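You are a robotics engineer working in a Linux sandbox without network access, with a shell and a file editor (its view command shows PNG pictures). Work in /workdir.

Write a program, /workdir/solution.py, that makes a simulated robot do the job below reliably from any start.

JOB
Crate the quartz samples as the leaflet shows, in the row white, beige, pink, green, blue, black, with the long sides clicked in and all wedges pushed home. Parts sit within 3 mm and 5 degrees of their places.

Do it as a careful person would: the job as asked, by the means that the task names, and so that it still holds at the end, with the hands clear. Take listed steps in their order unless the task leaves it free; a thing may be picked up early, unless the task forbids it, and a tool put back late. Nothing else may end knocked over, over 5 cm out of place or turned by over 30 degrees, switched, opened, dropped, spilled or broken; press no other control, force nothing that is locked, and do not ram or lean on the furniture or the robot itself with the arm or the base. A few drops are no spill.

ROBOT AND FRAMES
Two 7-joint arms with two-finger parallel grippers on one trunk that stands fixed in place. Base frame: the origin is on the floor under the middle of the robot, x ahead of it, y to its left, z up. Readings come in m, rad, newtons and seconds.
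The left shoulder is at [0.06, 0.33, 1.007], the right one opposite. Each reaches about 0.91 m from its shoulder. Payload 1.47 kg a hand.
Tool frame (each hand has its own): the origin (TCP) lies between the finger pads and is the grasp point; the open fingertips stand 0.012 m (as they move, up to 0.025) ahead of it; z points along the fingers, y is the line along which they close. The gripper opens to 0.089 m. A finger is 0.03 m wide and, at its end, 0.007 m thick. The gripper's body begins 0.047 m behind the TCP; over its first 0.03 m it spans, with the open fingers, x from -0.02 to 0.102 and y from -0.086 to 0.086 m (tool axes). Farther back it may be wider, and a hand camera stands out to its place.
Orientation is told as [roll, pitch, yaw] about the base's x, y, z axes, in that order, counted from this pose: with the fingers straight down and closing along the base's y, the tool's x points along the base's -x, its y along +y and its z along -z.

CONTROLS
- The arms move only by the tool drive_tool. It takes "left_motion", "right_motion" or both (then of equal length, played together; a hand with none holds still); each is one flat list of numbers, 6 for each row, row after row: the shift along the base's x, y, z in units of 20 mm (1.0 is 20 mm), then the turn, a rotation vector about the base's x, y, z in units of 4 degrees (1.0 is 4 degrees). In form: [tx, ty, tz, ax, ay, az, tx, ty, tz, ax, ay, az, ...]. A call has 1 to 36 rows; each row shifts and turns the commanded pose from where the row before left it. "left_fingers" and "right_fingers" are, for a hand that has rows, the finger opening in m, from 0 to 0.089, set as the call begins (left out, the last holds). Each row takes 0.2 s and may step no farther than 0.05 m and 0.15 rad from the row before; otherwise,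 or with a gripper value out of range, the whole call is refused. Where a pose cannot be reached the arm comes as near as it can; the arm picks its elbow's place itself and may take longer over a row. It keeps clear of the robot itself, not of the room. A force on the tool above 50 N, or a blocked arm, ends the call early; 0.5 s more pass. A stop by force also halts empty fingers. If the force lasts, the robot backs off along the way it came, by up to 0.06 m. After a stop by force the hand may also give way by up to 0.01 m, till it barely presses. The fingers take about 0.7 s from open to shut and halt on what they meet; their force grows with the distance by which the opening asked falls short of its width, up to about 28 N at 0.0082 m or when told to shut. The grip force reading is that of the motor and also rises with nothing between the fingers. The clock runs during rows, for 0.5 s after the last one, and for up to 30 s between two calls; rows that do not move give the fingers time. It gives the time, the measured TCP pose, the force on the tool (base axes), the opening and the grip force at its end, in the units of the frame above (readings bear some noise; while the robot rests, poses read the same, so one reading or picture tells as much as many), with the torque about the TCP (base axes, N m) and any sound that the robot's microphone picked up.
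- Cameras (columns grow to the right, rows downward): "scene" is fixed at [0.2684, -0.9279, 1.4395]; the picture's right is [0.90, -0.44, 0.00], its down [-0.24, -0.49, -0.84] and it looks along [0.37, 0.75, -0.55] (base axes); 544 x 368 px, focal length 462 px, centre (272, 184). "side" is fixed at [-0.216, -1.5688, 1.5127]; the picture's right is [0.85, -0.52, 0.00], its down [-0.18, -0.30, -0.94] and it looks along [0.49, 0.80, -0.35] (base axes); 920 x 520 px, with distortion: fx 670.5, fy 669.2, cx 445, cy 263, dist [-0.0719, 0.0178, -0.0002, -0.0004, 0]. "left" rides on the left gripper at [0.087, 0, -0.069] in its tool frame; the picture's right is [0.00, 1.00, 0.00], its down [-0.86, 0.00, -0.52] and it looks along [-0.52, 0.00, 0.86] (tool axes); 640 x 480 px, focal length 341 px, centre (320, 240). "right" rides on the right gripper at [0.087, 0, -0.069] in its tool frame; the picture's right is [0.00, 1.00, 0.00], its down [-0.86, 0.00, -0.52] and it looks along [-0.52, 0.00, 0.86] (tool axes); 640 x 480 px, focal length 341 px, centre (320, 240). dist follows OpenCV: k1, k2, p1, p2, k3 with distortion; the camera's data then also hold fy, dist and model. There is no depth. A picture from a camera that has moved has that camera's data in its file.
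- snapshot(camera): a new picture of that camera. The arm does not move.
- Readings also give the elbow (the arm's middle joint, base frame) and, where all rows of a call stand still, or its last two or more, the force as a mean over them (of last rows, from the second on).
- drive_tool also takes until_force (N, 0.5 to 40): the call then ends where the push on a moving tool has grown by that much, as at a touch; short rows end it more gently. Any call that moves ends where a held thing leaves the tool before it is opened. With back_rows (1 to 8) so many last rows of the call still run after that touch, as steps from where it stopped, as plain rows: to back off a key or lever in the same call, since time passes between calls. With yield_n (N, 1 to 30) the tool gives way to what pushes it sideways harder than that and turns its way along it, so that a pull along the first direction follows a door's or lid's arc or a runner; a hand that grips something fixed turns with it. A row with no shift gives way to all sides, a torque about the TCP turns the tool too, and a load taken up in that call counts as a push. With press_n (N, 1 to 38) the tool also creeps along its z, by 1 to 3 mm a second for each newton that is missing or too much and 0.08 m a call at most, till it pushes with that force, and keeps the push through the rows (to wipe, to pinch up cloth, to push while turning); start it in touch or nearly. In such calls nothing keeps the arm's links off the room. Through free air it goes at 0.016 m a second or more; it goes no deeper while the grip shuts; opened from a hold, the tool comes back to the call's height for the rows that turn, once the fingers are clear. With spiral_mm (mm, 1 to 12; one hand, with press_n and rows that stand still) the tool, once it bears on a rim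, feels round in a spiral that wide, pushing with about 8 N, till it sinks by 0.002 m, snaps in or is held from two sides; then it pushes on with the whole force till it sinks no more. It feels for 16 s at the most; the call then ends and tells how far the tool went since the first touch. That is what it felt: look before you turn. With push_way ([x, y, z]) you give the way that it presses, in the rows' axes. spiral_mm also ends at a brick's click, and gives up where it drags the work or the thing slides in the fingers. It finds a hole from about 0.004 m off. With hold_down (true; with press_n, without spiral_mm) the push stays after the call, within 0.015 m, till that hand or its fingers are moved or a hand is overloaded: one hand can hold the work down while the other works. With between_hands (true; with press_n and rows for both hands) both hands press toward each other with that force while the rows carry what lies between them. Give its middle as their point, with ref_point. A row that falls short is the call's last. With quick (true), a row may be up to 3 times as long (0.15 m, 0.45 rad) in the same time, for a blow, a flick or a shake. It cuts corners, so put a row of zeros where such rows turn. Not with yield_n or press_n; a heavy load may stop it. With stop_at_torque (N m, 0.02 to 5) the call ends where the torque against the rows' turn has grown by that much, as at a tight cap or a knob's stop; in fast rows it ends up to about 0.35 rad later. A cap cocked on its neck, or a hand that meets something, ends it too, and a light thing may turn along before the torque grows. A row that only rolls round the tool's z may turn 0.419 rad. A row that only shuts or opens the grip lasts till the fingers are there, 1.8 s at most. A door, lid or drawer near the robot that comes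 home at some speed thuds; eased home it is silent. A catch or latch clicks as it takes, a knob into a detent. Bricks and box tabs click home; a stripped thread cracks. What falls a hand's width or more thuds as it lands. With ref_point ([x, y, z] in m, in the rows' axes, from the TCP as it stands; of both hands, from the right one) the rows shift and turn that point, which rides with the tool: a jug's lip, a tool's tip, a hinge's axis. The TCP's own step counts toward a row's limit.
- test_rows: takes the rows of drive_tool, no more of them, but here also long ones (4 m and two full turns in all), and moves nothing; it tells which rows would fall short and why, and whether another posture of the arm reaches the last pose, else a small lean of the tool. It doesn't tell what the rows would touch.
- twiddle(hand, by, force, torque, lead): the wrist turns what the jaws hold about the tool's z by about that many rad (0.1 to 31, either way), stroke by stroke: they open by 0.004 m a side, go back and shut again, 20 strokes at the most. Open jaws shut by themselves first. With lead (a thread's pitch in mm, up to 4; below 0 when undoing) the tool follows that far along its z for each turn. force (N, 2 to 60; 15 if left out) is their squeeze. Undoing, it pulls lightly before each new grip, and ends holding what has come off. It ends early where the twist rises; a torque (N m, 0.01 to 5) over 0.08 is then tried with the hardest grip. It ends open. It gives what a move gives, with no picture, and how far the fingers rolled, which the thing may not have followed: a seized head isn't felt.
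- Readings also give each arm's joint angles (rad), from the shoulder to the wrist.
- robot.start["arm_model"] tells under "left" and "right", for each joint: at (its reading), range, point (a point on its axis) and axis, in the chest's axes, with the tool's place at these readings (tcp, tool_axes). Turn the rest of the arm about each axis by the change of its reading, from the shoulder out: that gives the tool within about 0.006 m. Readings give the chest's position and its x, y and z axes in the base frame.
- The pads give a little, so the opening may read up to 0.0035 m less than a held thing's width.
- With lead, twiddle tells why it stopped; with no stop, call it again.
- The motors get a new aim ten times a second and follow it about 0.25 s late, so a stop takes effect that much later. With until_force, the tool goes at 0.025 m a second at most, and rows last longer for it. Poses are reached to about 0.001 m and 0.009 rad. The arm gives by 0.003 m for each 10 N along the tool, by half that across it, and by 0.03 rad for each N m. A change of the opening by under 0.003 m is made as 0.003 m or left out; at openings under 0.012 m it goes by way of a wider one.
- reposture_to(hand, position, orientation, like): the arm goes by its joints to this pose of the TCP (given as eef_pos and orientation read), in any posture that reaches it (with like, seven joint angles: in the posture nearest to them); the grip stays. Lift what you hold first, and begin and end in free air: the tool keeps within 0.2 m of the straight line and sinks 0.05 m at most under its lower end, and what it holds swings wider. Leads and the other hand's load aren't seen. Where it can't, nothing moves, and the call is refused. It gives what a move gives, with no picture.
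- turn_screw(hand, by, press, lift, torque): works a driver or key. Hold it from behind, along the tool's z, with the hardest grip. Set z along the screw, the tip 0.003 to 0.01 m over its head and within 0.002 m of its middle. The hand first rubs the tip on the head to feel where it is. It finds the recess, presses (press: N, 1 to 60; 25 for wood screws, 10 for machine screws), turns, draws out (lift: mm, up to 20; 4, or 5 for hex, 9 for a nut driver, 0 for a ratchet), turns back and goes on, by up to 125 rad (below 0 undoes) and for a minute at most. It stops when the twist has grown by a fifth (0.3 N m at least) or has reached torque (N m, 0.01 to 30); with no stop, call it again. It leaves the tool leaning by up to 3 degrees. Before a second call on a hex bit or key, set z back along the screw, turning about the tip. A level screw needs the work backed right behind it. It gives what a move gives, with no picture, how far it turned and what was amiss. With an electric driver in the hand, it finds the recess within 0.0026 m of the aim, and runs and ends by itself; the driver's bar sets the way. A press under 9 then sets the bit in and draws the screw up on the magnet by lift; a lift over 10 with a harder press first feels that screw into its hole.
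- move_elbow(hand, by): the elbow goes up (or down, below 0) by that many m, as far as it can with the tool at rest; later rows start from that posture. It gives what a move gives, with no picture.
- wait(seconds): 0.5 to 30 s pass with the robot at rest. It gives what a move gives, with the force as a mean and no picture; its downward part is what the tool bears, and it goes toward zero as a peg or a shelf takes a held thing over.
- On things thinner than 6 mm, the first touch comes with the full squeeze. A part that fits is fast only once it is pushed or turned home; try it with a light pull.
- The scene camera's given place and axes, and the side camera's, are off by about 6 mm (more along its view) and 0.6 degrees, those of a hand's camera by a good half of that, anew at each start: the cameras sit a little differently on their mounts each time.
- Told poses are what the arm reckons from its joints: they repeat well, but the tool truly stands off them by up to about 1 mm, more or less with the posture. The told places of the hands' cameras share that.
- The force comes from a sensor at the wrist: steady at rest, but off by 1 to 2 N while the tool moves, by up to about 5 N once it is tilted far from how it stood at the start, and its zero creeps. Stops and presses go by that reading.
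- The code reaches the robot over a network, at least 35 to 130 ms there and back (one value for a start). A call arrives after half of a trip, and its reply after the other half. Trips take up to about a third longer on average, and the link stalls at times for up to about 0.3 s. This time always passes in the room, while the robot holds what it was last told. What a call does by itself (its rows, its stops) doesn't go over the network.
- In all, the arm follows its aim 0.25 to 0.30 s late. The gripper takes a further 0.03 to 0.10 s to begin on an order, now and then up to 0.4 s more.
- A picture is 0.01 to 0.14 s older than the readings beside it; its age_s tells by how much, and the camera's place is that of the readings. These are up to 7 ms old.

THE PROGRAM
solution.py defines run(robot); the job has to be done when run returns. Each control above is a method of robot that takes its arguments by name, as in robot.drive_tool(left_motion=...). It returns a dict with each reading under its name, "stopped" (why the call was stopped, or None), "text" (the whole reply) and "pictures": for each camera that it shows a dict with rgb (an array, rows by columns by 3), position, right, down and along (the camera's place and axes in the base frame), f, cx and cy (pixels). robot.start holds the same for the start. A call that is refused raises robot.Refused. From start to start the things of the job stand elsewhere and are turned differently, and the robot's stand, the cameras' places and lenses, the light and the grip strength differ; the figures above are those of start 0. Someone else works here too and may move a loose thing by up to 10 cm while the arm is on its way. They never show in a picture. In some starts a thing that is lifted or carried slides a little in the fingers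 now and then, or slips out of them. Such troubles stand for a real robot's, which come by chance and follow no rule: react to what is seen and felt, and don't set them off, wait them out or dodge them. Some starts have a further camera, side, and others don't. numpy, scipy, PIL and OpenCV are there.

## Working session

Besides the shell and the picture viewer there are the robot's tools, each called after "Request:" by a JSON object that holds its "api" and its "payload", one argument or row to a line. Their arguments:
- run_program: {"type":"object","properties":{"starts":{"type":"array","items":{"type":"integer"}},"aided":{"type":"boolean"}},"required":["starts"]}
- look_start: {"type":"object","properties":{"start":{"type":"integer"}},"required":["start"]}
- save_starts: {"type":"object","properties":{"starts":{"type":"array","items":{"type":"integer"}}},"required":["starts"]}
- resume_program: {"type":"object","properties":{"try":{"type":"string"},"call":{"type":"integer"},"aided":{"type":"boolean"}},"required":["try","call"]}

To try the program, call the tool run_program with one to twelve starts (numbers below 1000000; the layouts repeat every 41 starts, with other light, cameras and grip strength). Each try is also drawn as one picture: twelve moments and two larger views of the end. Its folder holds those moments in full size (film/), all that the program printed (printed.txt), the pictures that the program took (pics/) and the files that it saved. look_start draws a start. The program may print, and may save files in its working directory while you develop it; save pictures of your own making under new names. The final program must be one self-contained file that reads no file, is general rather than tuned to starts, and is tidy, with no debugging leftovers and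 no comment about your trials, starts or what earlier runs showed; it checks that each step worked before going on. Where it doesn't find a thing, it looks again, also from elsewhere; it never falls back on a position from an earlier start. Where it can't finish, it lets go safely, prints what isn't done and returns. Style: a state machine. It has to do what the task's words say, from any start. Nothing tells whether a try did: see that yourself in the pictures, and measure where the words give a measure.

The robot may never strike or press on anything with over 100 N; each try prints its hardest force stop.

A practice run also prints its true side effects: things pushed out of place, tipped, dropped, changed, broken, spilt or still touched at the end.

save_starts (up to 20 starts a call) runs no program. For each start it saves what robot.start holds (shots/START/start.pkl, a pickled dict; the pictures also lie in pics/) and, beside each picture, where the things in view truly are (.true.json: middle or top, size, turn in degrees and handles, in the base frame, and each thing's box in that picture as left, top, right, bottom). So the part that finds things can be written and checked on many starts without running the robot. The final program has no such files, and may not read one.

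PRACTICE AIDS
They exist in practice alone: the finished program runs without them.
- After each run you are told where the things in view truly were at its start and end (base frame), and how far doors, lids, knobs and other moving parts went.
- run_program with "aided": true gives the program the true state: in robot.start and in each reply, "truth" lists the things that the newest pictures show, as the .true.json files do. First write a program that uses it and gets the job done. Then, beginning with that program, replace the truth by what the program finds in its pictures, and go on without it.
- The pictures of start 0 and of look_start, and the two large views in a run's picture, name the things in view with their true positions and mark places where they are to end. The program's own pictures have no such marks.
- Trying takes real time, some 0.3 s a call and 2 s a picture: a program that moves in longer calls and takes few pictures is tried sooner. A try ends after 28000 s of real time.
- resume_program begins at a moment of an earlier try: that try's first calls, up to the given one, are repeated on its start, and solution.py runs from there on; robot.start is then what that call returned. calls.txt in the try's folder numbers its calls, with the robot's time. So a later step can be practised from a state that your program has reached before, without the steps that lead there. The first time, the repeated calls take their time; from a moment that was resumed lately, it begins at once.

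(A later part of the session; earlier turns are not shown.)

```bash
cd /workdir; cat src/e_scene.py
```

```text
# --------------------------------------------------------------------------
# What is where
# --------------------------------------------------------------------------

FOUND, ABSENT = 0.47, 0.3      # shares of a part's edges that must show to find it, and to go on believing in it


@dataclass(eq=False)
class Part:
    kind: Kind
    pose: np.ndarray
    colour: str = ""
    sunk: float = 0        # shift in mm that frees it from what it stands in
    way: tuple = (0, 0, 1)     # of that shift, in its own axes
    seated: bool = False
    fetched: bool = False
    sought: bool = False   # found again a moment ago
    astray: bool = False   # it has fallen, and neither stands in a stand nor lies upright on the bench
    misses: int = 0        # failed tries to take it up from where it is

    @property
    def boxes(self):
        return self.kind.shape.boxes.at(self.pose)

    @property
    def middle(self):
        return apply(self.pose, self.kind.shape.middle)


@dataclass(eq=False)
class Seat:
    kind: Kind
    place: np.ndarray      # from the middle of the base's top
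    colour: str = ""
    part: Part = None
    tries: int = 0

    def __str__(self):
        x, y = self.place[:2, 3]
        where = ["far"] * int(x > 0) + ["near"] * int(x < 0) + ["left"] * int(y > 0) + ["right"] * int(y < 0)
        return " ".join(([self.colour] if self.colour else where) + [self.kind.name])

    def takes(self, part):
        return part.kind is self.kind and part.colour == self.colour

    def poses(self, crate):
        """The poses in which a part sits rightly here."""
        return [crate @ self.place @ spot(0, 0, 0, yaw) for yaw in ((0,) if self.kind is WEDGE else (0, 180))]

    def entry(self, crate):
        """The way from the seat to where a part waits before it goes in."""
        if self.kind is WEDGE:
            return (crate @ self.place)[:3, :3] @ np.array([-WEDGE.sunk_in - 6, 0, WEDGE.hover]) * MM
        return (self.kind.sunk_in + self.kind.hover) * MM * UP


def leaflet_steps():
    """The seats, in the leaflet's order."""
    return ([Seat(COMB, spot(x, 0, -11, 90)) for x in (26, -26)]
            + [Seat(SAMPLE, spot(0, 82.5 - 33 * k, 8), colour) for k, colour in enumerate(ROW)]
            + [Seat(SIDE, spot(x, 0, -11, 90)) for x in (53.5, -53.5)]
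            + [Seat(END, spot(0, y, 0)) for y in (-104.5, 104.5)]
            + [Seat(BATTEN, spot(x, 0, 89, 90)) for x in (26, -26)]
            + [Seat(LID, spot(0, 0, 104, 90))]
            + [Seat(WEDGE, spot(x, y, 113, yaw)) for x, yaw in ((69.5, 180), (-69.5, 0)) for y in (-55, 55)])


@dataclass
class Scene:
    station: np.ndarray    # where the base stood at first; the stands are fixed round it
    crate: np.ndarray      # where it stands now
    parts: list
    leaflet: np.ndarray = None
    surveyed: bool = False

    def at(self, x, y, z):
        return apply(self.station, np.array([x, y, z]) * MM)

    @property
    def bench(self):
        return self.at(0, 0, BENCH_Z)[2]

    def region(self, x, y, half_depth, half_width):
        x, y, _ = self.at(x, y, 0)
        return max(x - half_depth, self.at(-290, 0, 0)[0]), x + half_depth, y - half_width, y + half_width

    def things(self, *without):
        """What stands on the bench."""
        sets = [STANDS.at(self.station), BASE.boxes.at(self.crate)]
        if self.leaflet is not None:
            sets.append(LEAFLET.boxes.at(self.leaflet))
        return Boxes.joined(sets + [part.boxes for part in self.parts if part not in without])

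    def solids(self, *without):
        return Boxes.joined([BENCH.at(self.station), self.things(*without)])

    def obstacles(self, *without):
        """What the hands keep clear of; before the survey, all the room that things might take."""
        return self.solids(*without) if self.surveyed else UNSURVEYED.at(self.station)

    def move_crate(self, pose):
        for part in self.parts:
            if part.seated:
                part.pose = pose @ inverse(self.crate) @ part.pose
        self.crate = pose

    def fit_crate(self, pictures):
        """Fit the base together with the parts that sit in it without play; seek it if it has slid away."""
        tight = [part for part in self.parts if part.seated and part.kind in (COMB, SIDE, END, LID)]
        shape = Assembly([(BASE, np.eye(4))] + [(part.kind.shape, inverse(self.crate) @ part.pose) for part in tight])

        def fit_from(guess, slack, spans):
            others = [part.boxes.at(guess @ inverse(self.crate)) if part.seated else part.boxes
                      for part in self.parts if part not in tight]
            return fit_edges(shape, guess, pictures, Boxes.joined([STANDS.at(self.station)] + others), slack, spans)

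        fits = [fit_from(self.crate, (1.5, 1.5, 0.7, 0, 0, 0.7), (6, 4, 2.5, 1.5, 1.5))]
        if fits[0].share < 0.45 and fits[0].count > 60:
            top, rest = (LID.shape, spot(0, 0, 104, 90)) if self.has_lid() else (BASE, np.eye(4))
            matches = outline_matches(top, rest, pictures, (*self.region(0, 0, 0.25, 0.3), self.crate[2, 3]),
                                      Boxes.of([]), np.arange(-20, 21, 2) * DEG, 3)
            for guess in [self.crate] + [match @ inverse(rest) for match in matches]:
                fits.append(fit_from(guess, (6, 6, 0.7, 0, 0, 3), (14, 9, 5, 3, 2, 1.5)))
        return max(fits, key=lambda fit: fit.share * (fit.count > 60) + 0.05 * (fit is fits[0]))

    def has_lid(self):
        return any(part.kind is LID and part.seated for part in self.parts)

    def missing(self, kind):
        return KIT[kind] - sum(part.kind is kind for part in self.parts)

    def foreseen(self, seats, kind):
        """The scene as it will be when the turn of a kind of part has come."""
        earlier = list(itertools.takewhile(lambda seat: seat.kind is not kind, seats))
        used = {seat.kind for seat in earlier}
        return replace(self, parts=[part for part in self.parts if part.kind not in used]
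                       + [Part(seat.kind, self.crate @ seat.place, seated=True) for seat in earlier])


def find_base(pictures):
    """The base's pose from the picture that shows it best; None if none does."""
    fits = []
    for picture in pictures:
        for guess in outline_matches(BASE, np.eye(4), [picture], BASE_REGION, Boxes.of([]), np.arange(-20, 21, 2) * DEG, 2):
            fits.append(fit_edges(BASE, guess, [picture], Boxes.of([]), (10, 10, 3, 0, 0, 3)))
    best = max(fits, key=lambda fit: fit.share * fit.count)
    return best.pose if best.share > 0.65 and best.count > 70 else None


def colour_of(part, pictures, scene):
    """A sample's colour as a share of the base's; None if it doesn't show."""
    shares = []
    top = apply(scene.crate, np.array([(x, y, 0) for x in (-68, 0, 68) for y in range(-120, 121, 20)]) * MM)
    for picture in pictures:
        wood = picture.values("smooth", top, scene.solids().grown(-0.5 * MM))
        if len(wood) > 3:
            shares += list(skin_values([picture], "smooth", SAMPLE.shape, part.pose, scene.solids(part)) / np.median(wood, 0))
    return np.median(shares, 0) if len(shares) > 8 else None


def name_colours(scene, pictures):
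    """Share out the colours that no sample has yet among the samples that have none."""
    unnamed = [part for part in scene.parts if part.kind is SAMPLE and not part.colour]
    names = [name for name in ROW if name not in [part.colour for part in scene.parts]]
    if len(unnamed) == len(names) == 1:
        unnamed[0].colour = names[0]
        return
    seen = [(part, colour) for part in unnamed if (colour := colour_of(part, pictures, scene)) is not None]
    if seen:
        ratios = np.log([[colour / ROW[name] for name in names] for _, colour in seen])
        for row, column in zip(*linear_sum_assignment(ratios.var(2) + 0.1 * ratios.mean(2) ** 2)):
            seen[row][0].colour = names[column]


def slack_of(part, shift, turn):
    """Slack for a fit of a part that leans, stands in a stand or lies free."""
    if part.astray and np.abs(part.pose[2, :3]).max() < 0.999:
        return 1.5, 1.5, 1.5, 0.7, 0.7, 0.7
    return (shift, 2, 0.7, 0.5, 0, 2) if part.sunk and not part.astray else slack_on_floor(part.pose, shift, turn)


def is_room_for(part, scene, *without):
    return part.boxes.clearance(scene.solids(part, *without)) > -6.5 * MM


def find_in_stands(scene, pictures):
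    """Add the parts that stand in their stands, as all do at first."""
    expected = [Part(kind, scene.station @ stand, sunk=STAND_DEPTH) for kind, stands in STANDS_OF.items() for stand in stands]
    scene.parts += expected
    for part in expected:
        fit = fit_edges(part.kind.shape, part.pose, pictures, scene.solids(part), (3, 1, 0.7, 1, 0, 0.7))
        if fit.share < 0.42:
            fit = fit_along(part.kind.shape, part.pose, pictures, scene.solids(part), (3, 1, 0.7, 1, 0, 0.7))
            part.pose = fit.pose
        print("   stand", part.kind.name, round(fit.share, 2), fit.count)  # DEV
        if fit.share < ABSENT:
            scene.parts.remove(part)


def floor_matches(kind, rests, scene, pictures, region, floor):
    """Poses at which parts of a kind may lie on a floor: wedges by their colour, others by their outline."""
    solids, (x0, x1, y0, y1) = scene.solids(), region
    if kind is WEDGE:
        return [guess for picture in pictures for patch in red_patches(picture, floor, solids.grown(3 * MM))
                if x0 < patch[:, 0].mean() < x1 and y0 < patch[:, 1].mean() < y1
                for rest in rests for guess in wedge_matches(patch, picture, rest, floor, solids)]
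    yaws = np.arange(0, 180 if kind in (BATTEN, LID, SAMPLE) else 360, 1.5 if kind is BATTEN else 2) * DEG
    return [guess for rest in rests for guess in outline_matches(
        kind.shape, rest, pictures, (*region, floor), solids.grown(2 * MM), yaws, 2 * scene.missing(kind) + 1)]


def fit_guesses(kind, guesses, scene, pictures, slack=None):
    """Fit each guess to the pictures that have it in view; without a slack, it stays level on its floor."""
    solids = scene.solids()
    return [fit_edges(kind.shape, guess, [picture for picture in pictures if picture.contains(apply(guess, kind.shape.corners)).any()],
                      solids, slack or slack_on_floor(guess, 4, 10 if kind is WEDGE else 2)) for guess in guesses]


def add_best(kind, fits, scene, pictures, least=FOUND):
    """Add the missing parts of a kind by the best of the fits, as far as they are good and have room."""
    added = []
    for fit in sorted(fits, key=lambda fit: (0.3 - fit.share) * fit.count ** 0.25):
        part = Part(kind, fit.pose)
        if scene.missing(kind) and fit.share > least and fit.count > 0.3 * len(kind.shape.points) and is_room_for(part, scene):
            red = skin_values(pictures, "red", kind.shape, fit.pose, scene.solids())
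            if kind is not WEDGE or red.sum() > max(0.5 * len(red), 10):
                print("   found", kind.name, round(fit.share, 2), fit.count)  # DEV
                scene.parts.append(part)
                added.append(part)
    return added


def find_laid_out(scene, pictures, region):
    """Find the parts as they are laid out for the job."""
    find_in_stands(scene, pictures)
    for kind in FETCHING_HOLDS:
        guesses = floor_matches(kind, kind.resting_poses()[:1], scene, pictures, region, scene.bench)
        add_best(kind, fit_guesses(kind, guesses, scene, pictures), scene, pictures)


def find_anywhere(kind, scene, pictures, region, seats, least):
    """Find missing parts of a kind wherever they have come to rest: in stands or seats, lying or leaning."""
    places = [scene.station @ stand for stand in STANDS_OF.get(kind, ())]
    places += [scene.crate @ seat.place for seat in seats if seat.kind is kind]
    fits = [fit_along(kind.shape, place, pictures, scene.solids(), (3, 1, 2, 1.5, 1.5, 1)) for place in places]
    guesses = floor_matches(kind, kind.resting_poses(), scene, pictures, region, scene.bench)
    fits += fit_guesses(kind, guesses, scene, pictures)
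    if kind is WEDGE:
        for height in (BENCH_Z + 8, BENCH_Z + 20, 0, 89, 104, 113):
            guesses += floor_matches(kind, kind.resting_poses(), scene, pictures, region, scene.at(0, 0, height)[2])
    else:
        x0, x1, y0, y1 = region
        room = Boxes.of([np.array([x0, x1, y0, y1, scene.bench, scene.bench + 0.28]) / MM])
        guesses += askew_matches(kind, pictures, room, scene.solids())
    loose = fit_guesses(kind, guesses, scene, pictures, (3, 3, 3) + (8 if kind is WEDGE else 3,) * 3)
    for part in add_best(kind, fits + [replace(fit, share=fit.share - 0.04) for fit in loose], scene, pictures, least):
        take_stock(part, scene)
        part.sought = True


def take_stock(part, scene):
    """Note whether a part has gone astray, and what shift frees it; of two like sides, the upper counts as first."""
    if part.kind is SAMPLE and part.pose[2, 2] < 0:
        part.pose = part.pose @ turned_about(SAMPLE.shape.middle, (np.pi, 0, 0))
    if part.kind is not WEDGE and part.pose[2, 1] < 0:
        part.pose = part.pose @ spot(0, 0, 0, 180)
    foot, others = part.pose[:3, 3], scene.solids(part)
    if part.kind in STANDS_OF:
        misses = np.abs([apply(inverse(scene.station @ stand), foot) for stand in STANDS_OF[part.kind]])
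        part.astray = not (part.pose[2, 2] > 0.99 and np.any(misses[:, 1:].max(1) < 3 * MM))
    else:
        part.astray = not (part.pose[2, 2] > 0.997 and abs(foot[2] - scene.bench) < 2.5 * MM)
        if not part.astray:
            part.pose = frame((*foot[:2], scene.bench), (0, 0, yaw_of(part.pose)))
    way = way_to_free(part.kind, part.pose, scene.crate)
    lifts = (lift for lift in range(0, 120, 2) if part.boxes.at(frame((lift + 4) * MM * way)).clearance(others) > 2.5 * MM)
    part.way, part.misses = way @ part.pose[:3, :3], 0
    part.sunk = next(lifts, 120) if part.astray else STAND_DEPTH * (part.kind in STANDS_OF)
    print("STOCK", part.kind.name, part.astray, part.sunk, np.round(part.middle * 1000, 1), np.round(part.pose[2, :3], 2))  # DEV


def way_to_free(kind, pose, crate):
    """The way in which a part comes out of what it stands in: a wedge back out of its lug, a plate up along its faces."""
    if kind is WEDGE:
        misses = [distance_between(crate @ seat.place @ spot(along, 0, 0), pose)
                  for seat in leaflet_steps() if seat.kind is WEDGE for along in range(-28, 1, 4)]
        return -pose[:3, 0] + 0.1 * UP if min(misses) < 8 * MM else UP
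    normal = pose[:3, 1]
    return unit(UP - normal * normal[2]) if abs(normal[2]) < 0.6 else UP


def forget_moved(scene, pictures):
    """Drop the parts, other than those in the crate, that the pictures show to be gone."""
    for part in [part for part in scene.parts if not part.seated and not part.sunk]:
        fit = fit_edges(part.kind.shape, part.pose, pictures, scene.solids(part), slack_of(part, 3, 3))
        if fit.count > 0.3 * len(part.kind.shape.points):
            if fit.share < ABSENT:
                scene.parts.remove(part)
            elif fit.share > FOUND:
                part.pose = fit.pose


def viewpoints(arm, target, distances, asides, stretch=0.62):
    """Tool poses in reach from which the camera has the target in the clear part of its picture."""
    way = target - arm.shoulder
    bearing = math.atan2(way[1], way[0])
    turn = frame(rotvec=(0, 0, bearing))[:3, :3]
    poses = []
    for roll, outward, aside in itertools.product(range(-144, 145, 36), (-20, 0, 12, 24, 36, 50), asides):
        lean = turn @ np.array([aside, -outward, 0]) * DEG
        pose = tool_pose(np.r_[0, 0, 0, lean[:2], bearing + np.pi + roll * DEG])
        for distance in distances:
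            view = shifted(pose, target - apply(pose @ CAMERA_IN_TOOL, distance * unit(np.array([0, -0.22, 1]))))
            if arm.reaches(view, stretch):
                poses.append(view)
    return poses


def slope_of_view(pose, target):
    """Angle of the camera's line of sight from the vertical."""
    return math.acos(unit((pose @ CAMERA_IN_TOOL)[:3, 3] - target)[2])
```

```bash
cd /workdir; cat src/f_plan.py
```

```text
# --------------------------------------------------------------------------
# Planning a grasp
# --------------------------------------------------------------------------

AWKWARD = 4.5              # a plan that costs more is better split in two


@dataclass(eq=False)
class Grip:
    pose: np.ndarray       # of the tool in the part's frame, once the fingers are shut
    width: float
    cost: float            # grows each time that a step with it fails
    nudge: np.ndarray      # how the fingers move the part as they shut
    span: float            # what the part takes up between the fingers before that
    seats: bool = False    # whether it serves to put the part into its seat


def grip_pose(place, top, floor, turn, width):
    """The tool, turned from straight down, with what its pads cover between floor and top centred over a place."""
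    pose = np.eye(4)
    pose[:3, :3] = turn[:3, :3] @ HAND_DOWN
    tip = tip_ahead(width)
    lowest = apply(pose, [(x, y, tip) for x in (-0.013, 0.013) for y in (-width / 2 - 0.007, width / 2 + 0.007)])[:, 2].min()
    pad = apply(pose, [(x * MM, 0, tip - z * MM) for x in range(-13, 14, 2) for z in range(0, 38, 2)])
    covering = pad[pad[:, 2] <= max(lowest + top - floor, pad[:, 2].min())]
    return shifted(pose, np.r_[place - covering.mean(0)[:2], floor - lowest])


def shows_an_end(shape, pose):
    """Whether the camera of a hand at this pose has one of a shape's two ends in its picture."""
    _, down, ahead = apply(inverse(pose @ CAMERA_IN_TOOL), [(x, 0, shape.high[2]) for x in (shape.low[0], shape.high[0])]).T
    return np.any(np.abs(down) < 0.67 * ahead)


@functools.cache
def upright_grips(kind, leans=(0,)):
    """Grips on a part's two faces, from its top, by which it can go into its seat."""
    grips, width = [], kind.thickness * MM
    for (along, top, floor, cost), tilt, yaw in itertools.product(kind.holds, range(-48, 49, 8), (0, 180)):
        pose = grip_pose((along * MM, 0), top * MM, floor * MM, frame(rotvec=(0, tilt * DEG, 0)) @ spot(0, 0, 0, yaw), width)
        if abs(tilt) <= kind.tilt and hand_boxes(width + 2 * MM).at(pose).clearance(kind.shape.boxes) > 0.9 * MM:
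            cost += (tilt / 25) ** 2 + 1.5 * (kind is BATTEN and not shows_an_end(kind.shape, pose))
            grips += [Grip(pose, width, cost + abs(lean), turned_about(8 * MM * UP, (lean * DEG, 0, 0)), width, True)
                      for lean in leans]
    return grips


@functools.cache
def fetching_grips(kind):
    """Grips that only have to bring an upright part nearer: slanting, off its middle, and turning it as they shut."""
    grips = []
    for (x, y, top, floor, heading, width, cost), tilt, lean, twist in itertools.product(
            FETCHING_HOLDS[kind], range(-60, 61, 10), (0, -12, 12, -24, 24), range(-45, 46, 15)):
        span = (width + 30 * abs(math.sin(twist * DEG))) / math.cos(twist * DEG) + (top - floor) * abs(math.sin(lean * DEG))
        floor += (span + 10 - width) / 2 * abs(math.sin(lean * DEG))
        turn = spot(0, 0, 0, heading) @ frame(rotvec=(lean * DEG, 0, 0)) @ frame(rotvec=(0, tilt * DEG, 0))
        for yaw in (0, 180) if top - floor > 4 + width * abs(math.sin(lean * DEG)) and span < 80 else ():
            pose = grip_pose((x * MM, y * MM), top * MM, floor * MM, turn @ spot(0, 0, 0, yaw), width * MM)
            grips.append(Grip(pose, width * MM, cost + (tilt / 45) ** 2 + (lean / 14) ** 2 + (twist / 28) ** 2,
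                              turned_about(np.array([x, y, 0]) * MM, (0, 0, twist * DEG)), span * MM))
    return grips


@functools.cache
def loose_grips(kind):
    """Grips from any side, for a part that has fallen; the deeper and the nearer to its middle, the better."""
    grips = []
    for pinch, rotvec in itertools.product(kind.pinches, Rotation.create_group("O").as_rotvec()):
        view = frame(rotvec=rotvec)
        (x0, x1), (y0, y1), (bottom, top) = np.sort(apply(view, np.reshape(pinch, (3, 2)).T).round(3), 0).T
        width, depths = (y1 - y0) * MM, {min(depth, top - bottom - 2) for depth in (6, 14, 28)}
        places = np.linspace(x0, x1, 2 * int((x1 - x0) / 36) + 3)
        for x, depth, tilt in itertools.product(places, depths, range(-60, 61, 20)) if width < 82 * MM else ():
            place, turn = np.array([x, (y0 + y1) / 2]) * MM, frame(rotvec=(0, tilt * DEG, 0))
            pose = inverse(view) @ grip_pose(place, top * MM, (top - depth) * MM, turn, width)
            if hand_boxes(round(width + 5 * MM, 4)).at(pose).clearance(kind.shape.boxes) > 1.5 * MM:
                lever = np.linalg.norm(apply(inverse(view), np.r_[place, top * MM])[[0, 2]] - kind.shape.middle[[0, 2]])
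                grips.append(Grip(pose, width, (lever / 0.06) ** 2 + 8 / depth + (tilt / 45) ** 2 + (x in (x0, x1)), np.eye(4), width))
    return grips


def pushing_grips(part, way):
    """Poses of the shut fingers close behind a fallen part, from which they can push it one way."""
    grips, across = [], np.cross(UP, way)
    breadth = np.ptp(apply(part.pose, part.kind.shape.corners) @ across)
    slants = np.array([0, -20, 20, -40, 40]) * DEG
    for yaw, tilt, lean, rise, aside in itertools.product(range(0, 360, 90), slants, slants, (-2.5, 2), (0, -0.3, 0.3)):
        turn = frame(rotvec=(0, 0, math.atan2(way[1], way[0]) + yaw * DEG)) @ frame(rotvec=(lean, tilt, 0))
        x, y, z = part.middle + aside * breadth * across
        pose = grip_pose((x, y), z + 6 * MM, z + rise * MM, turn, 0)
        while (gap := hand_boxes(0).at(pose).clearance(part.boxes)) < 4.5 * MM:
            pose = shifted(pose, (gap - 5 * MM) * way)
        if gap < 6 * MM:
            cost = 1.6 * tilt ** 2 + 3 * lean ** 2 + (rise > 0) + 8 * abs(aside)
            grips.append(Grip(inverse(part.pose) @ pose, 0, cost, np.eye(4), 0))
    return grips


@dataclass
class Plan:
    arm: Arm
    part: Part
    grip: Grip
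    cost: float
    opening: float = 0         # of the fingers as they come down
    run_up: np.ndarray = None  # from the pick to where the hand starts to come in
    goal: np.ndarray = None    # the part's pose at the end
    entry: np.ndarray = None   # from there to where it waits before it goes in
    seat: Seat = None
    handing: bool = False      # the other hand takes the part at the goal

    @property
    def pick(self):
        return self.part.pose @ self.grip.nudge @ self.grip.pose


def lift_of(part, grip):
    """The two shifts that free a part once it is gripped, and raise it clear."""
    freeing = part.sunk * (part.pose @ grip.nudge)[:3, :3] @ part.way
    return freeing * MM, (freeing + part.kind.hover * UP) * MM


def strain(arm, pose):
    """How awkward a tool pose is for the arm; infinite if it is out of reach."""
    if not arm.reaches(pose):
        return np.inf
    return (max(arm.stretch(pose) - 0.58, 0) / 0.04) ** 2 + (max(abs(arm.roll(pose)) / DEG - 115, 0) / 40) ** 2


def least_gap(arm, width, start, shift, obstacles):
    """The least clearance of the hand while it shifts from a pose."""
    hand, shares = hand_boxes(round(width, 4)), np.linspace(0, 1, math.ceil(np.linalg.norm(shift) / 0.015) + 1)
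    return min(arm.boxes(shifted(start, share * shift), hand).clearance(obstacles, 0.01) for share in shares)


def way_out(arm, pose, width, obstacles):
    """The best straight shift by which an open hand leaves a pose, and its clearance."""
    best = (None, -np.inf)
    for length, way in itertools.product((0.06, 0.04), (-pose[:3, 2], UP)):
        if arm.reaches(shifted(pose, length * way)):
            gap = least_gap(arm, width, pose, length * way, obstacles)
            if gap > best[1] + MM:
                best = (length * way, gap)
    return best


def tightness(gap):
    return np.inf if gap < 0.4 * MM else 2 * max(1 - gap / 0.004, 0) ** 2


def has_room_to_turn(part, grip, obstacles):
    """Whether a part meets nothing as the fingers turn it on the bench."""
    if abs(yaw_of(grip.nudge)) < DEG:
        return True
    turned = part.kind.shape.boxes.at(shifted(part.pose @ grip.nudge, 3 * MM * UP))
    return turned.clearance(obstacles) > 2 * MM


def ways_to_take(arms, part, grips, obstacles):
    """Plans, as yet without a goal, to take hold of a part; each with a floor for the cost of those that follow."""
    options = []
    for arm, grip in itertools.product(arms, grips):
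        pick = part.pose @ grip.nudge @ grip.pose
        cost = grip.cost + strain(arm, pick)
        if cost < np.inf:
            options.append((cost + strain(arm, shifted(pick, lift_of(part, grip)[-1])) / 2, arm, grip, pick))
    in_the_way = Boxes.joined([obstacles] + [part.boxes] * part.astray)
    for cost, arm, grip, pick in sorted(options, key=lambda option: option[0]):
        if has_room_to_turn(part, grip, obstacles) and all(
                least_gap(arm, width, pick, np.zeros(3), obstacles) > 0.4 * MM for width in (grip.span + 0.006, grip.width)):
            best = Plan(arm, part, grip, np.inf)
            for extra, penalty in ((0.024, 0), (0.016, 0.1), (0.01, 0.4), (0.006, 1)):
                if cost + penalty < best.cost:
                    opening = min(grip.span + extra, WIDE_OPEN)
                    run_up, gap = way_out(arm, pick, opening, in_the_way)
                    plan = Plan(arm, part, grip, cost + penalty + tightness(gap), opening, run_up)
                    best = min(best, plan, key=lambda plan: plan.cost)
            if best.cost < np.inf:
                yield cost, best


@dataclass
class Aim:
    """Where a part may go."""
    goals: list            # its poses there, the handiest first
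    entry: np.ndarray
    obstacles: Boxes
    cost: float = 0
    seat: Seat = None

    def finish(self, plan, bound=np.inf):
        """A plan completed by the easiest of the goals; None if none keeps its cost under the bound."""
        arm, grip, best = plan.arm, plan.grip, None
        if not self.goals or (self.seat and not grip.seats) or (self.goals[0] @ grip.pose)[2, 2] > -math.cos(FULL_LEAN):
            return None
        places = [goal @ grip.pose for goal in self.goals]
        costs = [strain(arm, place) + strain(arm, shifted(place, self.entry)) / 2 + rank / len(places) * (len(places) > 2)
                 for rank, place in enumerate(places)]
        for index in np.argsort(costs):
            cost = plan.cost + self.cost + costs[index]
            if cost < bound:
                cost += tightness(least_gap(arm, grip.width, places[index], self.entry, self.obstacles))
            if cost < bound:
                cost += tightness(way_out(arm, places[index], grip.width + 0.005, self.obstacles)[1]) / 2
            if cost < bound:
                best, bound = replace(plan, cost=cost, goal=self.goals[index], entry=self.entry, seat=self.seat), cost
        return best


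def easiest(takings, aims):
    """The plan that costs least of all that join a way to take a part to one of the aims; None if none does."""
    best, bound = None, np.inf
    for aim in aims:
        for floor, taking in takings:
            if floor + aim.cost >= bound:
                break
            plan = aim.finish(taking, bound) if taking.cost + aim.cost < bound else None
            if plan:
                best, bound = plan, plan.cost
    return best


def endings(arm, part, aims):
    """Plans by which an arm could bring a part to one of the aims, one for each upright grip, the easiest first."""
    plans = [easiest([(0, Plan(arm, part, grip, grip.cost))], aims) for grip in upright_grips(part.kind)]
    return sorted(filter(None, plans), key=lambda plan: plan.cost)


def aim_at_seat(scene, part, seat):
    return Aim(seat.poses(scene.crate), seat.entry(scene.crate), scene.obstacles(part), seat=seat)


def plan_seating(scene, arms, part, seat):
    """The easiest way to take a part straight to a seat, or None."""
    aim = aim_at_seat(scene, part, seat)
    return easiest(ways_to_take(arms, part, upright_grips(part.kind, part.kind.leans), aim.obstacles), [aim])


def match_up(scene, arms, parts, seats):
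    """Plans that give as many of the seats as can be a part each, in the order of the seats."""
    plans = [[plan_seating(scene, arms, part, seat) for part in parts] for seat in seats]
    costs = np.array([[plan.cost if plan else 1000 for plan in row] for row in plans]).reshape(len(seats), len(parts))
    return [plans[row][column] for row, column in zip(*linear_sum_assignment(costs)) if plans[row][column]]


def free_spots(scene, later, part, rest):
    """Poses on the bench, resting as given, with room round them now and later; the handiest first."""
    now, later = scene.things(part), replace(later, leaflet=None).things(part)
    hand, spots = Boxes.of([(-60, 60, -70, 70, 60, 300)]), []
    for x, y, yaw in itertools.product(range(-170, 131, 30), range(-480, 521, 25), range(0, 360, 45)):
        place = spot(x, y, BENCH_Z, yaw)
        if apply(place @ rest, part.kind.shape.corners)[:, 0].min() > -190 * MM:
            room = part.kind.shape.boxes.at(scene.station @ place @ rest).clearance(now, 0.04)
            if room > 0.018 and hand.at(scene.station @ place).clearance(later) > 0:
                spots.append((0.1 * np.hypot(x + 40, y) * MM - room, scene.station @ place @ rest))
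    return [pose for _, pose in sorted(spots, key=lambda entry: entry[0])]


def plan_fetching(scene, later, arms, part, seat):
    """A way to move an upright part to a spot from which it can later go to its seat with ease, or None."""
    later = replace(later, parts=[other for other in later.parts if other is not part])
    ends = [plan for arm in arms for plan in endings(arm, part, [aim_at_seat(later, part, seat)])]
    ends = [plan for plan in ends if plan.cost < min(other.cost for other in ends) + 3]
    spots = [pose for pose in free_spots(scene, later, part, np.eye(4))
             if any(strain(plan.arm, pose @ plan.grip.pose) < 1 for plan in ends)]
    obstacles, plans = scene.obstacles(part), []
    for _ in range(6):
        takings = ways_to_take(arms, part, fetching_grips(part.kind), obstacles)
        plan = spots and easiest(takings, [Aim(spots, part.kind.hover * MM * UP, obstacles)])
        if not plan:
            break
        onward = plan_seating(later, arms, replace(part, pose=plan.goal), seat)
        if onward:
            plans.append(replace(plan, cost=plan.cost + onward.cost))
            if onward.cost < AWKWARD / 2:
                break
        spots = [pose for pose in spots if np.linalg.norm(offset_from(plan.goal, pose) * np.repeat([1, 0.2], 3)) > 0.1]
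    return min(plans, key=lambda plan: plan.cost, default=None)
```

```bash
cd /workdir; sed -n 1,330p src/h_job.py
```

```text
# --------------------------------------------------------------------------
# Moving about and looking
# --------------------------------------------------------------------------

class Trouble(Exception):
    """A step did not work."""


class NoWay(Trouble):
    """There is no free way to a pose; nothing has moved."""


class Worker:
    """Both arms, their cameras, and the scene that they move in."""

    def __init__(self, robot):
        self.robot = robot
        self.arms = left, right = Arm(robot, "left"), Arm(robot, "right")
        left.partner, right.partner = right, left
        self.scene = None

    def picture(self, arm, data):
        blinds = [finger_boxes(arm.width).grown(2 * MM).at(arm.pose), arm.partner.boxes()]
        return Picture(data, arm, Boxes.joined(blinds))

    def look(self, arm):
        picture = self.picture(arm, self.robot.snapshot(camera=arm.name)["pictures"][arm.name])
        arm.agree_with(picture)
        return picture

    def obstacles(self, arm):
        return Boxes.joined([self.scene.obstacles(arm.held), arm.partner.boxes().grown(0.02)])

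    def route(self, arm, goal, width, rounds):
        """A free way for the hand and for what it holds, even if that slides down on the way."""
        hand = [hand_boxes(round(width, 3))]
        for sag in (0, arm.held.kind.hover * MM - Router.MARGIN) if arm.held else ():
            hand.append(arm.held.kind.shape.boxes.at(inverse(arm.pose) @ shifted(arm.held_pose(), -sag * UP)))
        return Router(arm, Boxes.joined(hand), self.obstacles(arm), arm.pose, goal).find(rounds)

    def travel(self, arm, goal, fingers=None, rounds=400):
        """Go to a pose; the fingers narrow before the hand leaves, and widen when it has arrived."""
        arm.raise_elbow()
        narrow = fingers is not None and bool(fingers < arm.width - 3 * MM)
        poses = self.route(arm, goal, fingers if narrow else arm.width, rounds)
        if poses is None:
            raise NoWay("there is no free way")
        if not arm.follow([arm.pose] * 2 * narrow + poses, rest=1, fingers=fingers if narrow else None):
            raise Trouble(f"stopped on the way: {arm.stopped}")
        arm.fell_short = not arm.is_at(goal, 6 * MM)
        if arm.fell_short:
            raise Trouble("the arm fell short")
        if fingers is not None and fingers > arm.width + 2 * MM:
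            arm.rest(2, fingers=fingers)

    def straighten(self, arm):
        """Rise clear of things and take up the easy posture again."""
        arm.fell_short = False
        arm.nudge(np.r_[0.04 * unit(arm.shoulder - arm.pose[:3, 3])[:2], max(1.1 - arm.pose[2, 3], 0)], pace=0.015)
        arm.reposture(shifted(arm.parking, 0.08 * UP))

    def park(self, arm):
        if not arm.is_at(arm.parking, 0.03):
            self.travel(arm, arm.parking)
        if arm.is_twisted():
            arm.reposture(arm.parking)

    def take_turn(self, arm):
        """Get the other arm out of the way, unless it holds something out, and this one into a good posture."""
        if not arm.partner.held:
            self.park(arm.partner)
        if arm.is_twisted():
            self.park(arm)

    def views(self, arm, target, distances, asides=(0, -22, 22)):
        """Free tool poses from which the arm's camera sees a target, the steepest and easiest first."""
        obstacles, solids = self.obstacles(arm), self.scene.solids().grown(-2 * MM)
        views = [view for view in viewpoints(arm, target, distances, asides)
                 if arm.boxes(view, hand_boxes(WIDE_OPEN)).clearance(obstacles) > 0.012]
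        return sorted(views, key=lambda view: slope_of_view(view, target) + 0.3 * abs(arm.roll(view))
                      + solids.hide((view @ CAMERA_IN_TOOL)[:3, 3], target[None], 0.02)[0])

    def look_at(self, target, distances, count=1, arm=None):
        """Pictures of a target from as different sides as the nearer arm can manage."""
        arm = arm or min(self.arms, key=lambda arm: np.linalg.norm(arm.shoulder - target))
        self.take_turn(arm)
        views = self.views(arm, target, distances)
        views = views[:1] + [view for view in views[1:] if slope_of_view(view, target) < 42 * DEG]
        chosen = views[:1]
        for _ in range(min(count, len(views)) - 1):
            chosen.append(max(views, key=lambda view: min(np.linalg.norm(view[:3, :3] - c[:3, :3]) for c in chosen)))
        pictures = []
        for view in sorted(chosen, key=lambda view: arm.roll(view) * np.sign(-arm.roll(arm.pose))):
            with contextlib.suppress(NoWay):
                self.travel(arm, view, WIDE_OPEN)
                pictures.append(self.look(arm))
        return pictures

    def look_across(self, holder):
        """A picture, face on, of what one hand holds, by the other hand; none if that can't get there."""
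        arm, part = holder.partner, holder.held
        points, screens = apply(part.pose, part.kind.shape.points), Boxes.joined([self.scene.solids(part), holder.boxes()])

        def worth(view):
            eye = (view @ CAMERA_IN_TOOL)[:3, 3]
            facing = min(abs(unit(eye - part.middle) @ holder.pose[:3, 1]), 0.8)
            return facing * np.mean(~screens.hide(eye, points)) / np.linalg.norm(eye - part.middle) ** 0.5

        views = self.views(arm, part.middle, (0.22, 0.28, 0.35), (0, -22, 22, -45, 45))
        for view in sorted(views, key=worth, reverse=True)[:6]:
            with contextlib.suppress(NoWay):
                self.travel(arm, view, WIDE_OPEN, 30)
                break
        else:
            return []
        picture = self.look(arm)
        self.park(arm)
        return [picture]

    def move_crate(self, pose):
        self.scene.move_crate(pose)

    def follow_crate(self, pictures):
        """Bring the crate's pose up to date; tell whether the pictures leave it without doubt."""
        fit = self.scene.fit_crate(pictures)
        self.debug("crate", pictures, None, self.scene.crate, fit)  # DEV
        if fit.count > 60 and fit.share > 0.42:
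            self.move_crate(fit.pose)
        return fit.count <= 60 or fit.share > 0.42

    def line_up(self, picture):
        """Take out the small difference between the hands' cameras, so that a picture agrees on where the crate is."""
        fit = self.scene.fit_crate([picture])
        self.debug("crate across", [picture], None, self.scene.crate, fit)  # DEV
        if fit.count > 60 and fit.share > 0.42:
            if distance_between(fit.pose, self.scene.crate) < 3.5 * MM:
                picture.told = self.scene.crate @ inverse(fit.pose) @ picture.told
            else:
                self.move_crate(fit.pose)

    def refit(self, part, pictures, slack, spans=(10, 6, 4, 2.5, 1.5, 1.5), pivot=None):
        fit = fit_edges(part.kind.shape, part.pose, pictures, self.scene.solids(part), slack, spans, pivot)
        self.debug("part", pictures, part, part.pose, fit)  # DEV
        return fit

    def debug(self, *args):  # DEV
        pass  # DEV


# --------------------------------------------------------------------------
# The job, as a state machine: each state does its step and returns the next state
# --------------------------------------------------------------------------

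SURVEY = [((-70, 160), (140, 130), (120, 430), (-70, 450)), ((-70, -140), (150, -130), (20, -430))]
WHOLE_BENCH = (0, 0, 0.34, 0.64)
TRIES = 12                 # for each seat
PECKS = [(0, 0), (0, 0.7), (0, -0.7), (1, 0), (-1, 0), (0, 1.5), (0, -1.5),    # mm along and across a seat
         (0.9, 0.9), (-0.9, -0.9), (0.9, -0.9), (-0.9, 0.9), (2.4, 0), (-2.4, 0)]


class Job(Worker):
    def __init__(self, robot):
        super().__init__(robot)
        self.seats = leaflet_steps()
        self.plan = None
        self.pictures = []
        self.last_seen = None      # where to begin a search
        self.searches = 0
        self.shaken = False        # something has gone wrong since the crate was last looked over

    def waiting(self):
        """The seats that are next in the leaflet's order and take like parts."""
        seats = [seat for seat in self.seats if not seat.part]
        return [seat for seat in seats if (seat.kind, seat.colour) == (seats[0].kind, seats[0].colour)]

    def step(self):
        """The seat against which troubles count."""
        return (self.waiting() or self.seats[-1:])[0]

    def run(self, state=None):
        state = state or self.get_ready
        while state:
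            try:
                state = state()
            except (Trouble, self.robot.Refused, ValueError) as trouble:
                print(f"Trouble in {state.__name__}: {trouble}")
                print(*([__import__("traceback").format_exc()] if isinstance(trouble, ValueError) else []))  # DEV
                print("   ^", self.robot.n)  # DEV
                self.step().tries += 1
                if self.plan:
                    self.plan.grip.cost += 1.5
                state = None if state == self.finish else self.finish if self.step().tries > TRIES + 2 else self.recover
        undone = ", ".join(str(seat) for seat in self.seats if not seat.part)
        print(f"Not done: {undone}." if undone else "The samples are crated.")

    # ---- getting to know the bench

    def get_ready(self):
        """Find the base in the first pictures, or else from above the bench."""
        station = find_base([self.picture(arm, self.robot.start["pictures"][arm.name]) for arm in self.arms])
        for arm in self.arms:
            arm.reposture(arm.parking)
        near, _, right, left, top = BASE_REGION
        for y in (0, left / 2, right / 2):
            if station is None:
                self.scene = Scene(frame((near + 0.25, y, top)), np.eye(4), [])
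                station = find_base(self.look_at(self.scene.at(50, 0, 0), (0.36, 0.42), 2))
        self.scene = None if station is None else Scene(station, station, [])
        if not self.scene:
            raise Trouble("the base doesn't show")
        return self.calibrate

    def calibrate(self):
        """Find how each camera sits on its mount, and make both arms agree on where the base is."""
        scene, stations, self.pictures = self.scene, [], []
        for arm, spots in zip(self.arms, SURVEY):
            pictures = self.look_at(scene.at(0, 0, 0), (0.23, 0.29), 5, arm)
            stations.append(calibrate(arm, pictures, scene.station, Boxes.of([])))
            if stations[-1] is None:
                raise Trouble("the base doesn't show well enough")
            scene.station = scene.crate = stations[0]
            shift = stations[0][:3, 3] - stations[-1][:3, 3] - arm.bias
            arm.bias = arm.bias + shift
            arm.shift_readings(shift)
            for x, y in spots:
                pictures += self.look_at(scene.at(x, y, BENCH_Z), (0.36, 0.42), 1, arm)
            self.pictures += pictures
        return self.survey

    def survey(self):
        scene, pictures = self.scene, self.pictures
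        scene.leaflet = find_leaflet(pictures, scene.station)
        find_laid_out(scene, pictures, scene.region(*WHOLE_BENCH))
        name_colours(scene, pictures)
        scene.surveyed, self.pictures = True, []
        return self.search if any(map(scene.missing, KIT)) else self.go_on()

    def clear_the_way(self):
        """Bring nearer now what would be out of reach, or hemmed in, once the crate stands."""
        for kind in FETCHING_HOLDS:
            later = self.scene.foreseen(self.seats, kind)
            seats = [seat for seat in self.seats if seat.kind is kind]
            parts = [part for part in self.scene.parts if part.kind is kind]
            plans = [plan for plan in match_up(later, self.arms, parts, seats) if plan.cost < AWKWARD]
            parts = [part for part in parts if all(plan.part is not part for plan in plans)]
            for part, seat in zip(parts, [seat for seat in seats if all(plan.seat is not seat for plan in plans)]):
                self.plan = None if part.fetched else plan_fetching(self.scene, later, self.arms, part, seat)
                if self.plan:
                    return self.approach
        return self.choose

    # ---- one part after the other

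    def go_on(self):
        if self.step().tries >= TRIES:
            return self.finish
        if self.last_seen is not None or 0 < self.searches < 3:
            return self.search
        if any(part.astray for part in self.scene.parts):
            return self.rescue
        if self.shaken or not self.waiting():
            return self.inspect
        return self.choose if self.seats[0].part else self.clear_the_way

    def choose(self):
        """Plan the leaflet's next step."""
        seats = self.waiting()
        parts = [part for part in self.scene.parts if not part.seated and seats[0].takes(part)]
        if not parts:
            return self.search
        plans = match_up(self.scene, self.arms, parts, seats) or (
            plan_fetching(self.scene, self.scene, self.arms, part, seats[0]) for part in parts if part.kind in FETCHING_HOLDS)
        self.plan = next(filter(None, plans), None)
        if not self.plan:
            parts[0].astray = True
            return self.rescue
        return self.approach

    def approach(self):
        """Bring the hand close to the part and see exactly where it is; from above as well, if its ends don't show."""
        plan = self.plan
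        arm, part = plan.arm, plan.part
        self.take_turn(arm)
        self.travel(arm, shifted(plan.pick, plan.run_up), plan.opening)
        pictures = [self.look(arm)]
        fit = self.refit(part, pictures, slack_of(part, 4, 4))
        if fit.share > 0.4 and not (fit.is_sure(0) or part.astray):
            pictures += self.look_at(part.middle, (0.22, 0.28), 2, arm)
            self.travel(arm, shifted(plan.pick, plan.run_up), plan.opening)
            fit = self.refit(part, pictures, slack_of(part, 4, 4))
        if part.sunk and not part.astray and fit.share < 0.6:
            fit = fit_along(part.kind.shape, part.pose, pictures, self.scene.solids(part), slack_of(part, 3, 3))
        if fit.is_sure(0.45 if part.sunk or part.kind is LID else 0.6) or (fit.share > 0.4 and (part.sought or part.astray)):
            part.pose = fit.pose
        elif arm.partner.held:
            self.check_hold(arm.partner)
        elif not (part.astray and fit.count < 12):
            self.lose(part)
            raise Trouble(f"the {part.kind.name} isn't seen where it was")
        part.sought = False
        return self.grip if plan.grip.width else self.shove

    def close_in(self):
        """Bring the fingers gently to their place at the part."""
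        plan = self.plan
        arm, start = plan.arm, shifted(plan.pick, plan.run_up)
        plan.part.misses += 1
        arm.follow([start, shifted(plan.pick, 0.04 * unit(plan.run_up))], pace=0.015)
        if not arm.follow([plan.pick], pace=0.005, until_force=4):
            arm.nudge(MM * unit(plan.run_up))
        if not arm.is_at(plan.pick, 4.5 * MM):
            self.back_off(f"the fingers met something on their way to the {plan.part.kind.name}")

    def back_off(self, why):
        """Leave a part that could not be taken; it may have moved."""
        plan = self.plan
        plan.arm.held = None
        plan.arm.rest(3, fingers=plan.opening)
        plan.arm.follow([shifted(plan.pick, plan.run_up)], pace=0.01)
        self.last_seen = None if plan.arm.partner.held else plan.part.middle
        raise Trouble(why)

    def grip(self):
        """Take the part, from where it rests or from the other hand."""
        plan = self.plan
        arm, part, giver = plan.arm, plan.part, plan.arm.partner
        self.close_in()
        arm.rest(3, fingers=0)
        if not -4 * MM < arm.width - plan.grip.width < max(2 * MM, plan.grip.span - plan.grip.width):
```

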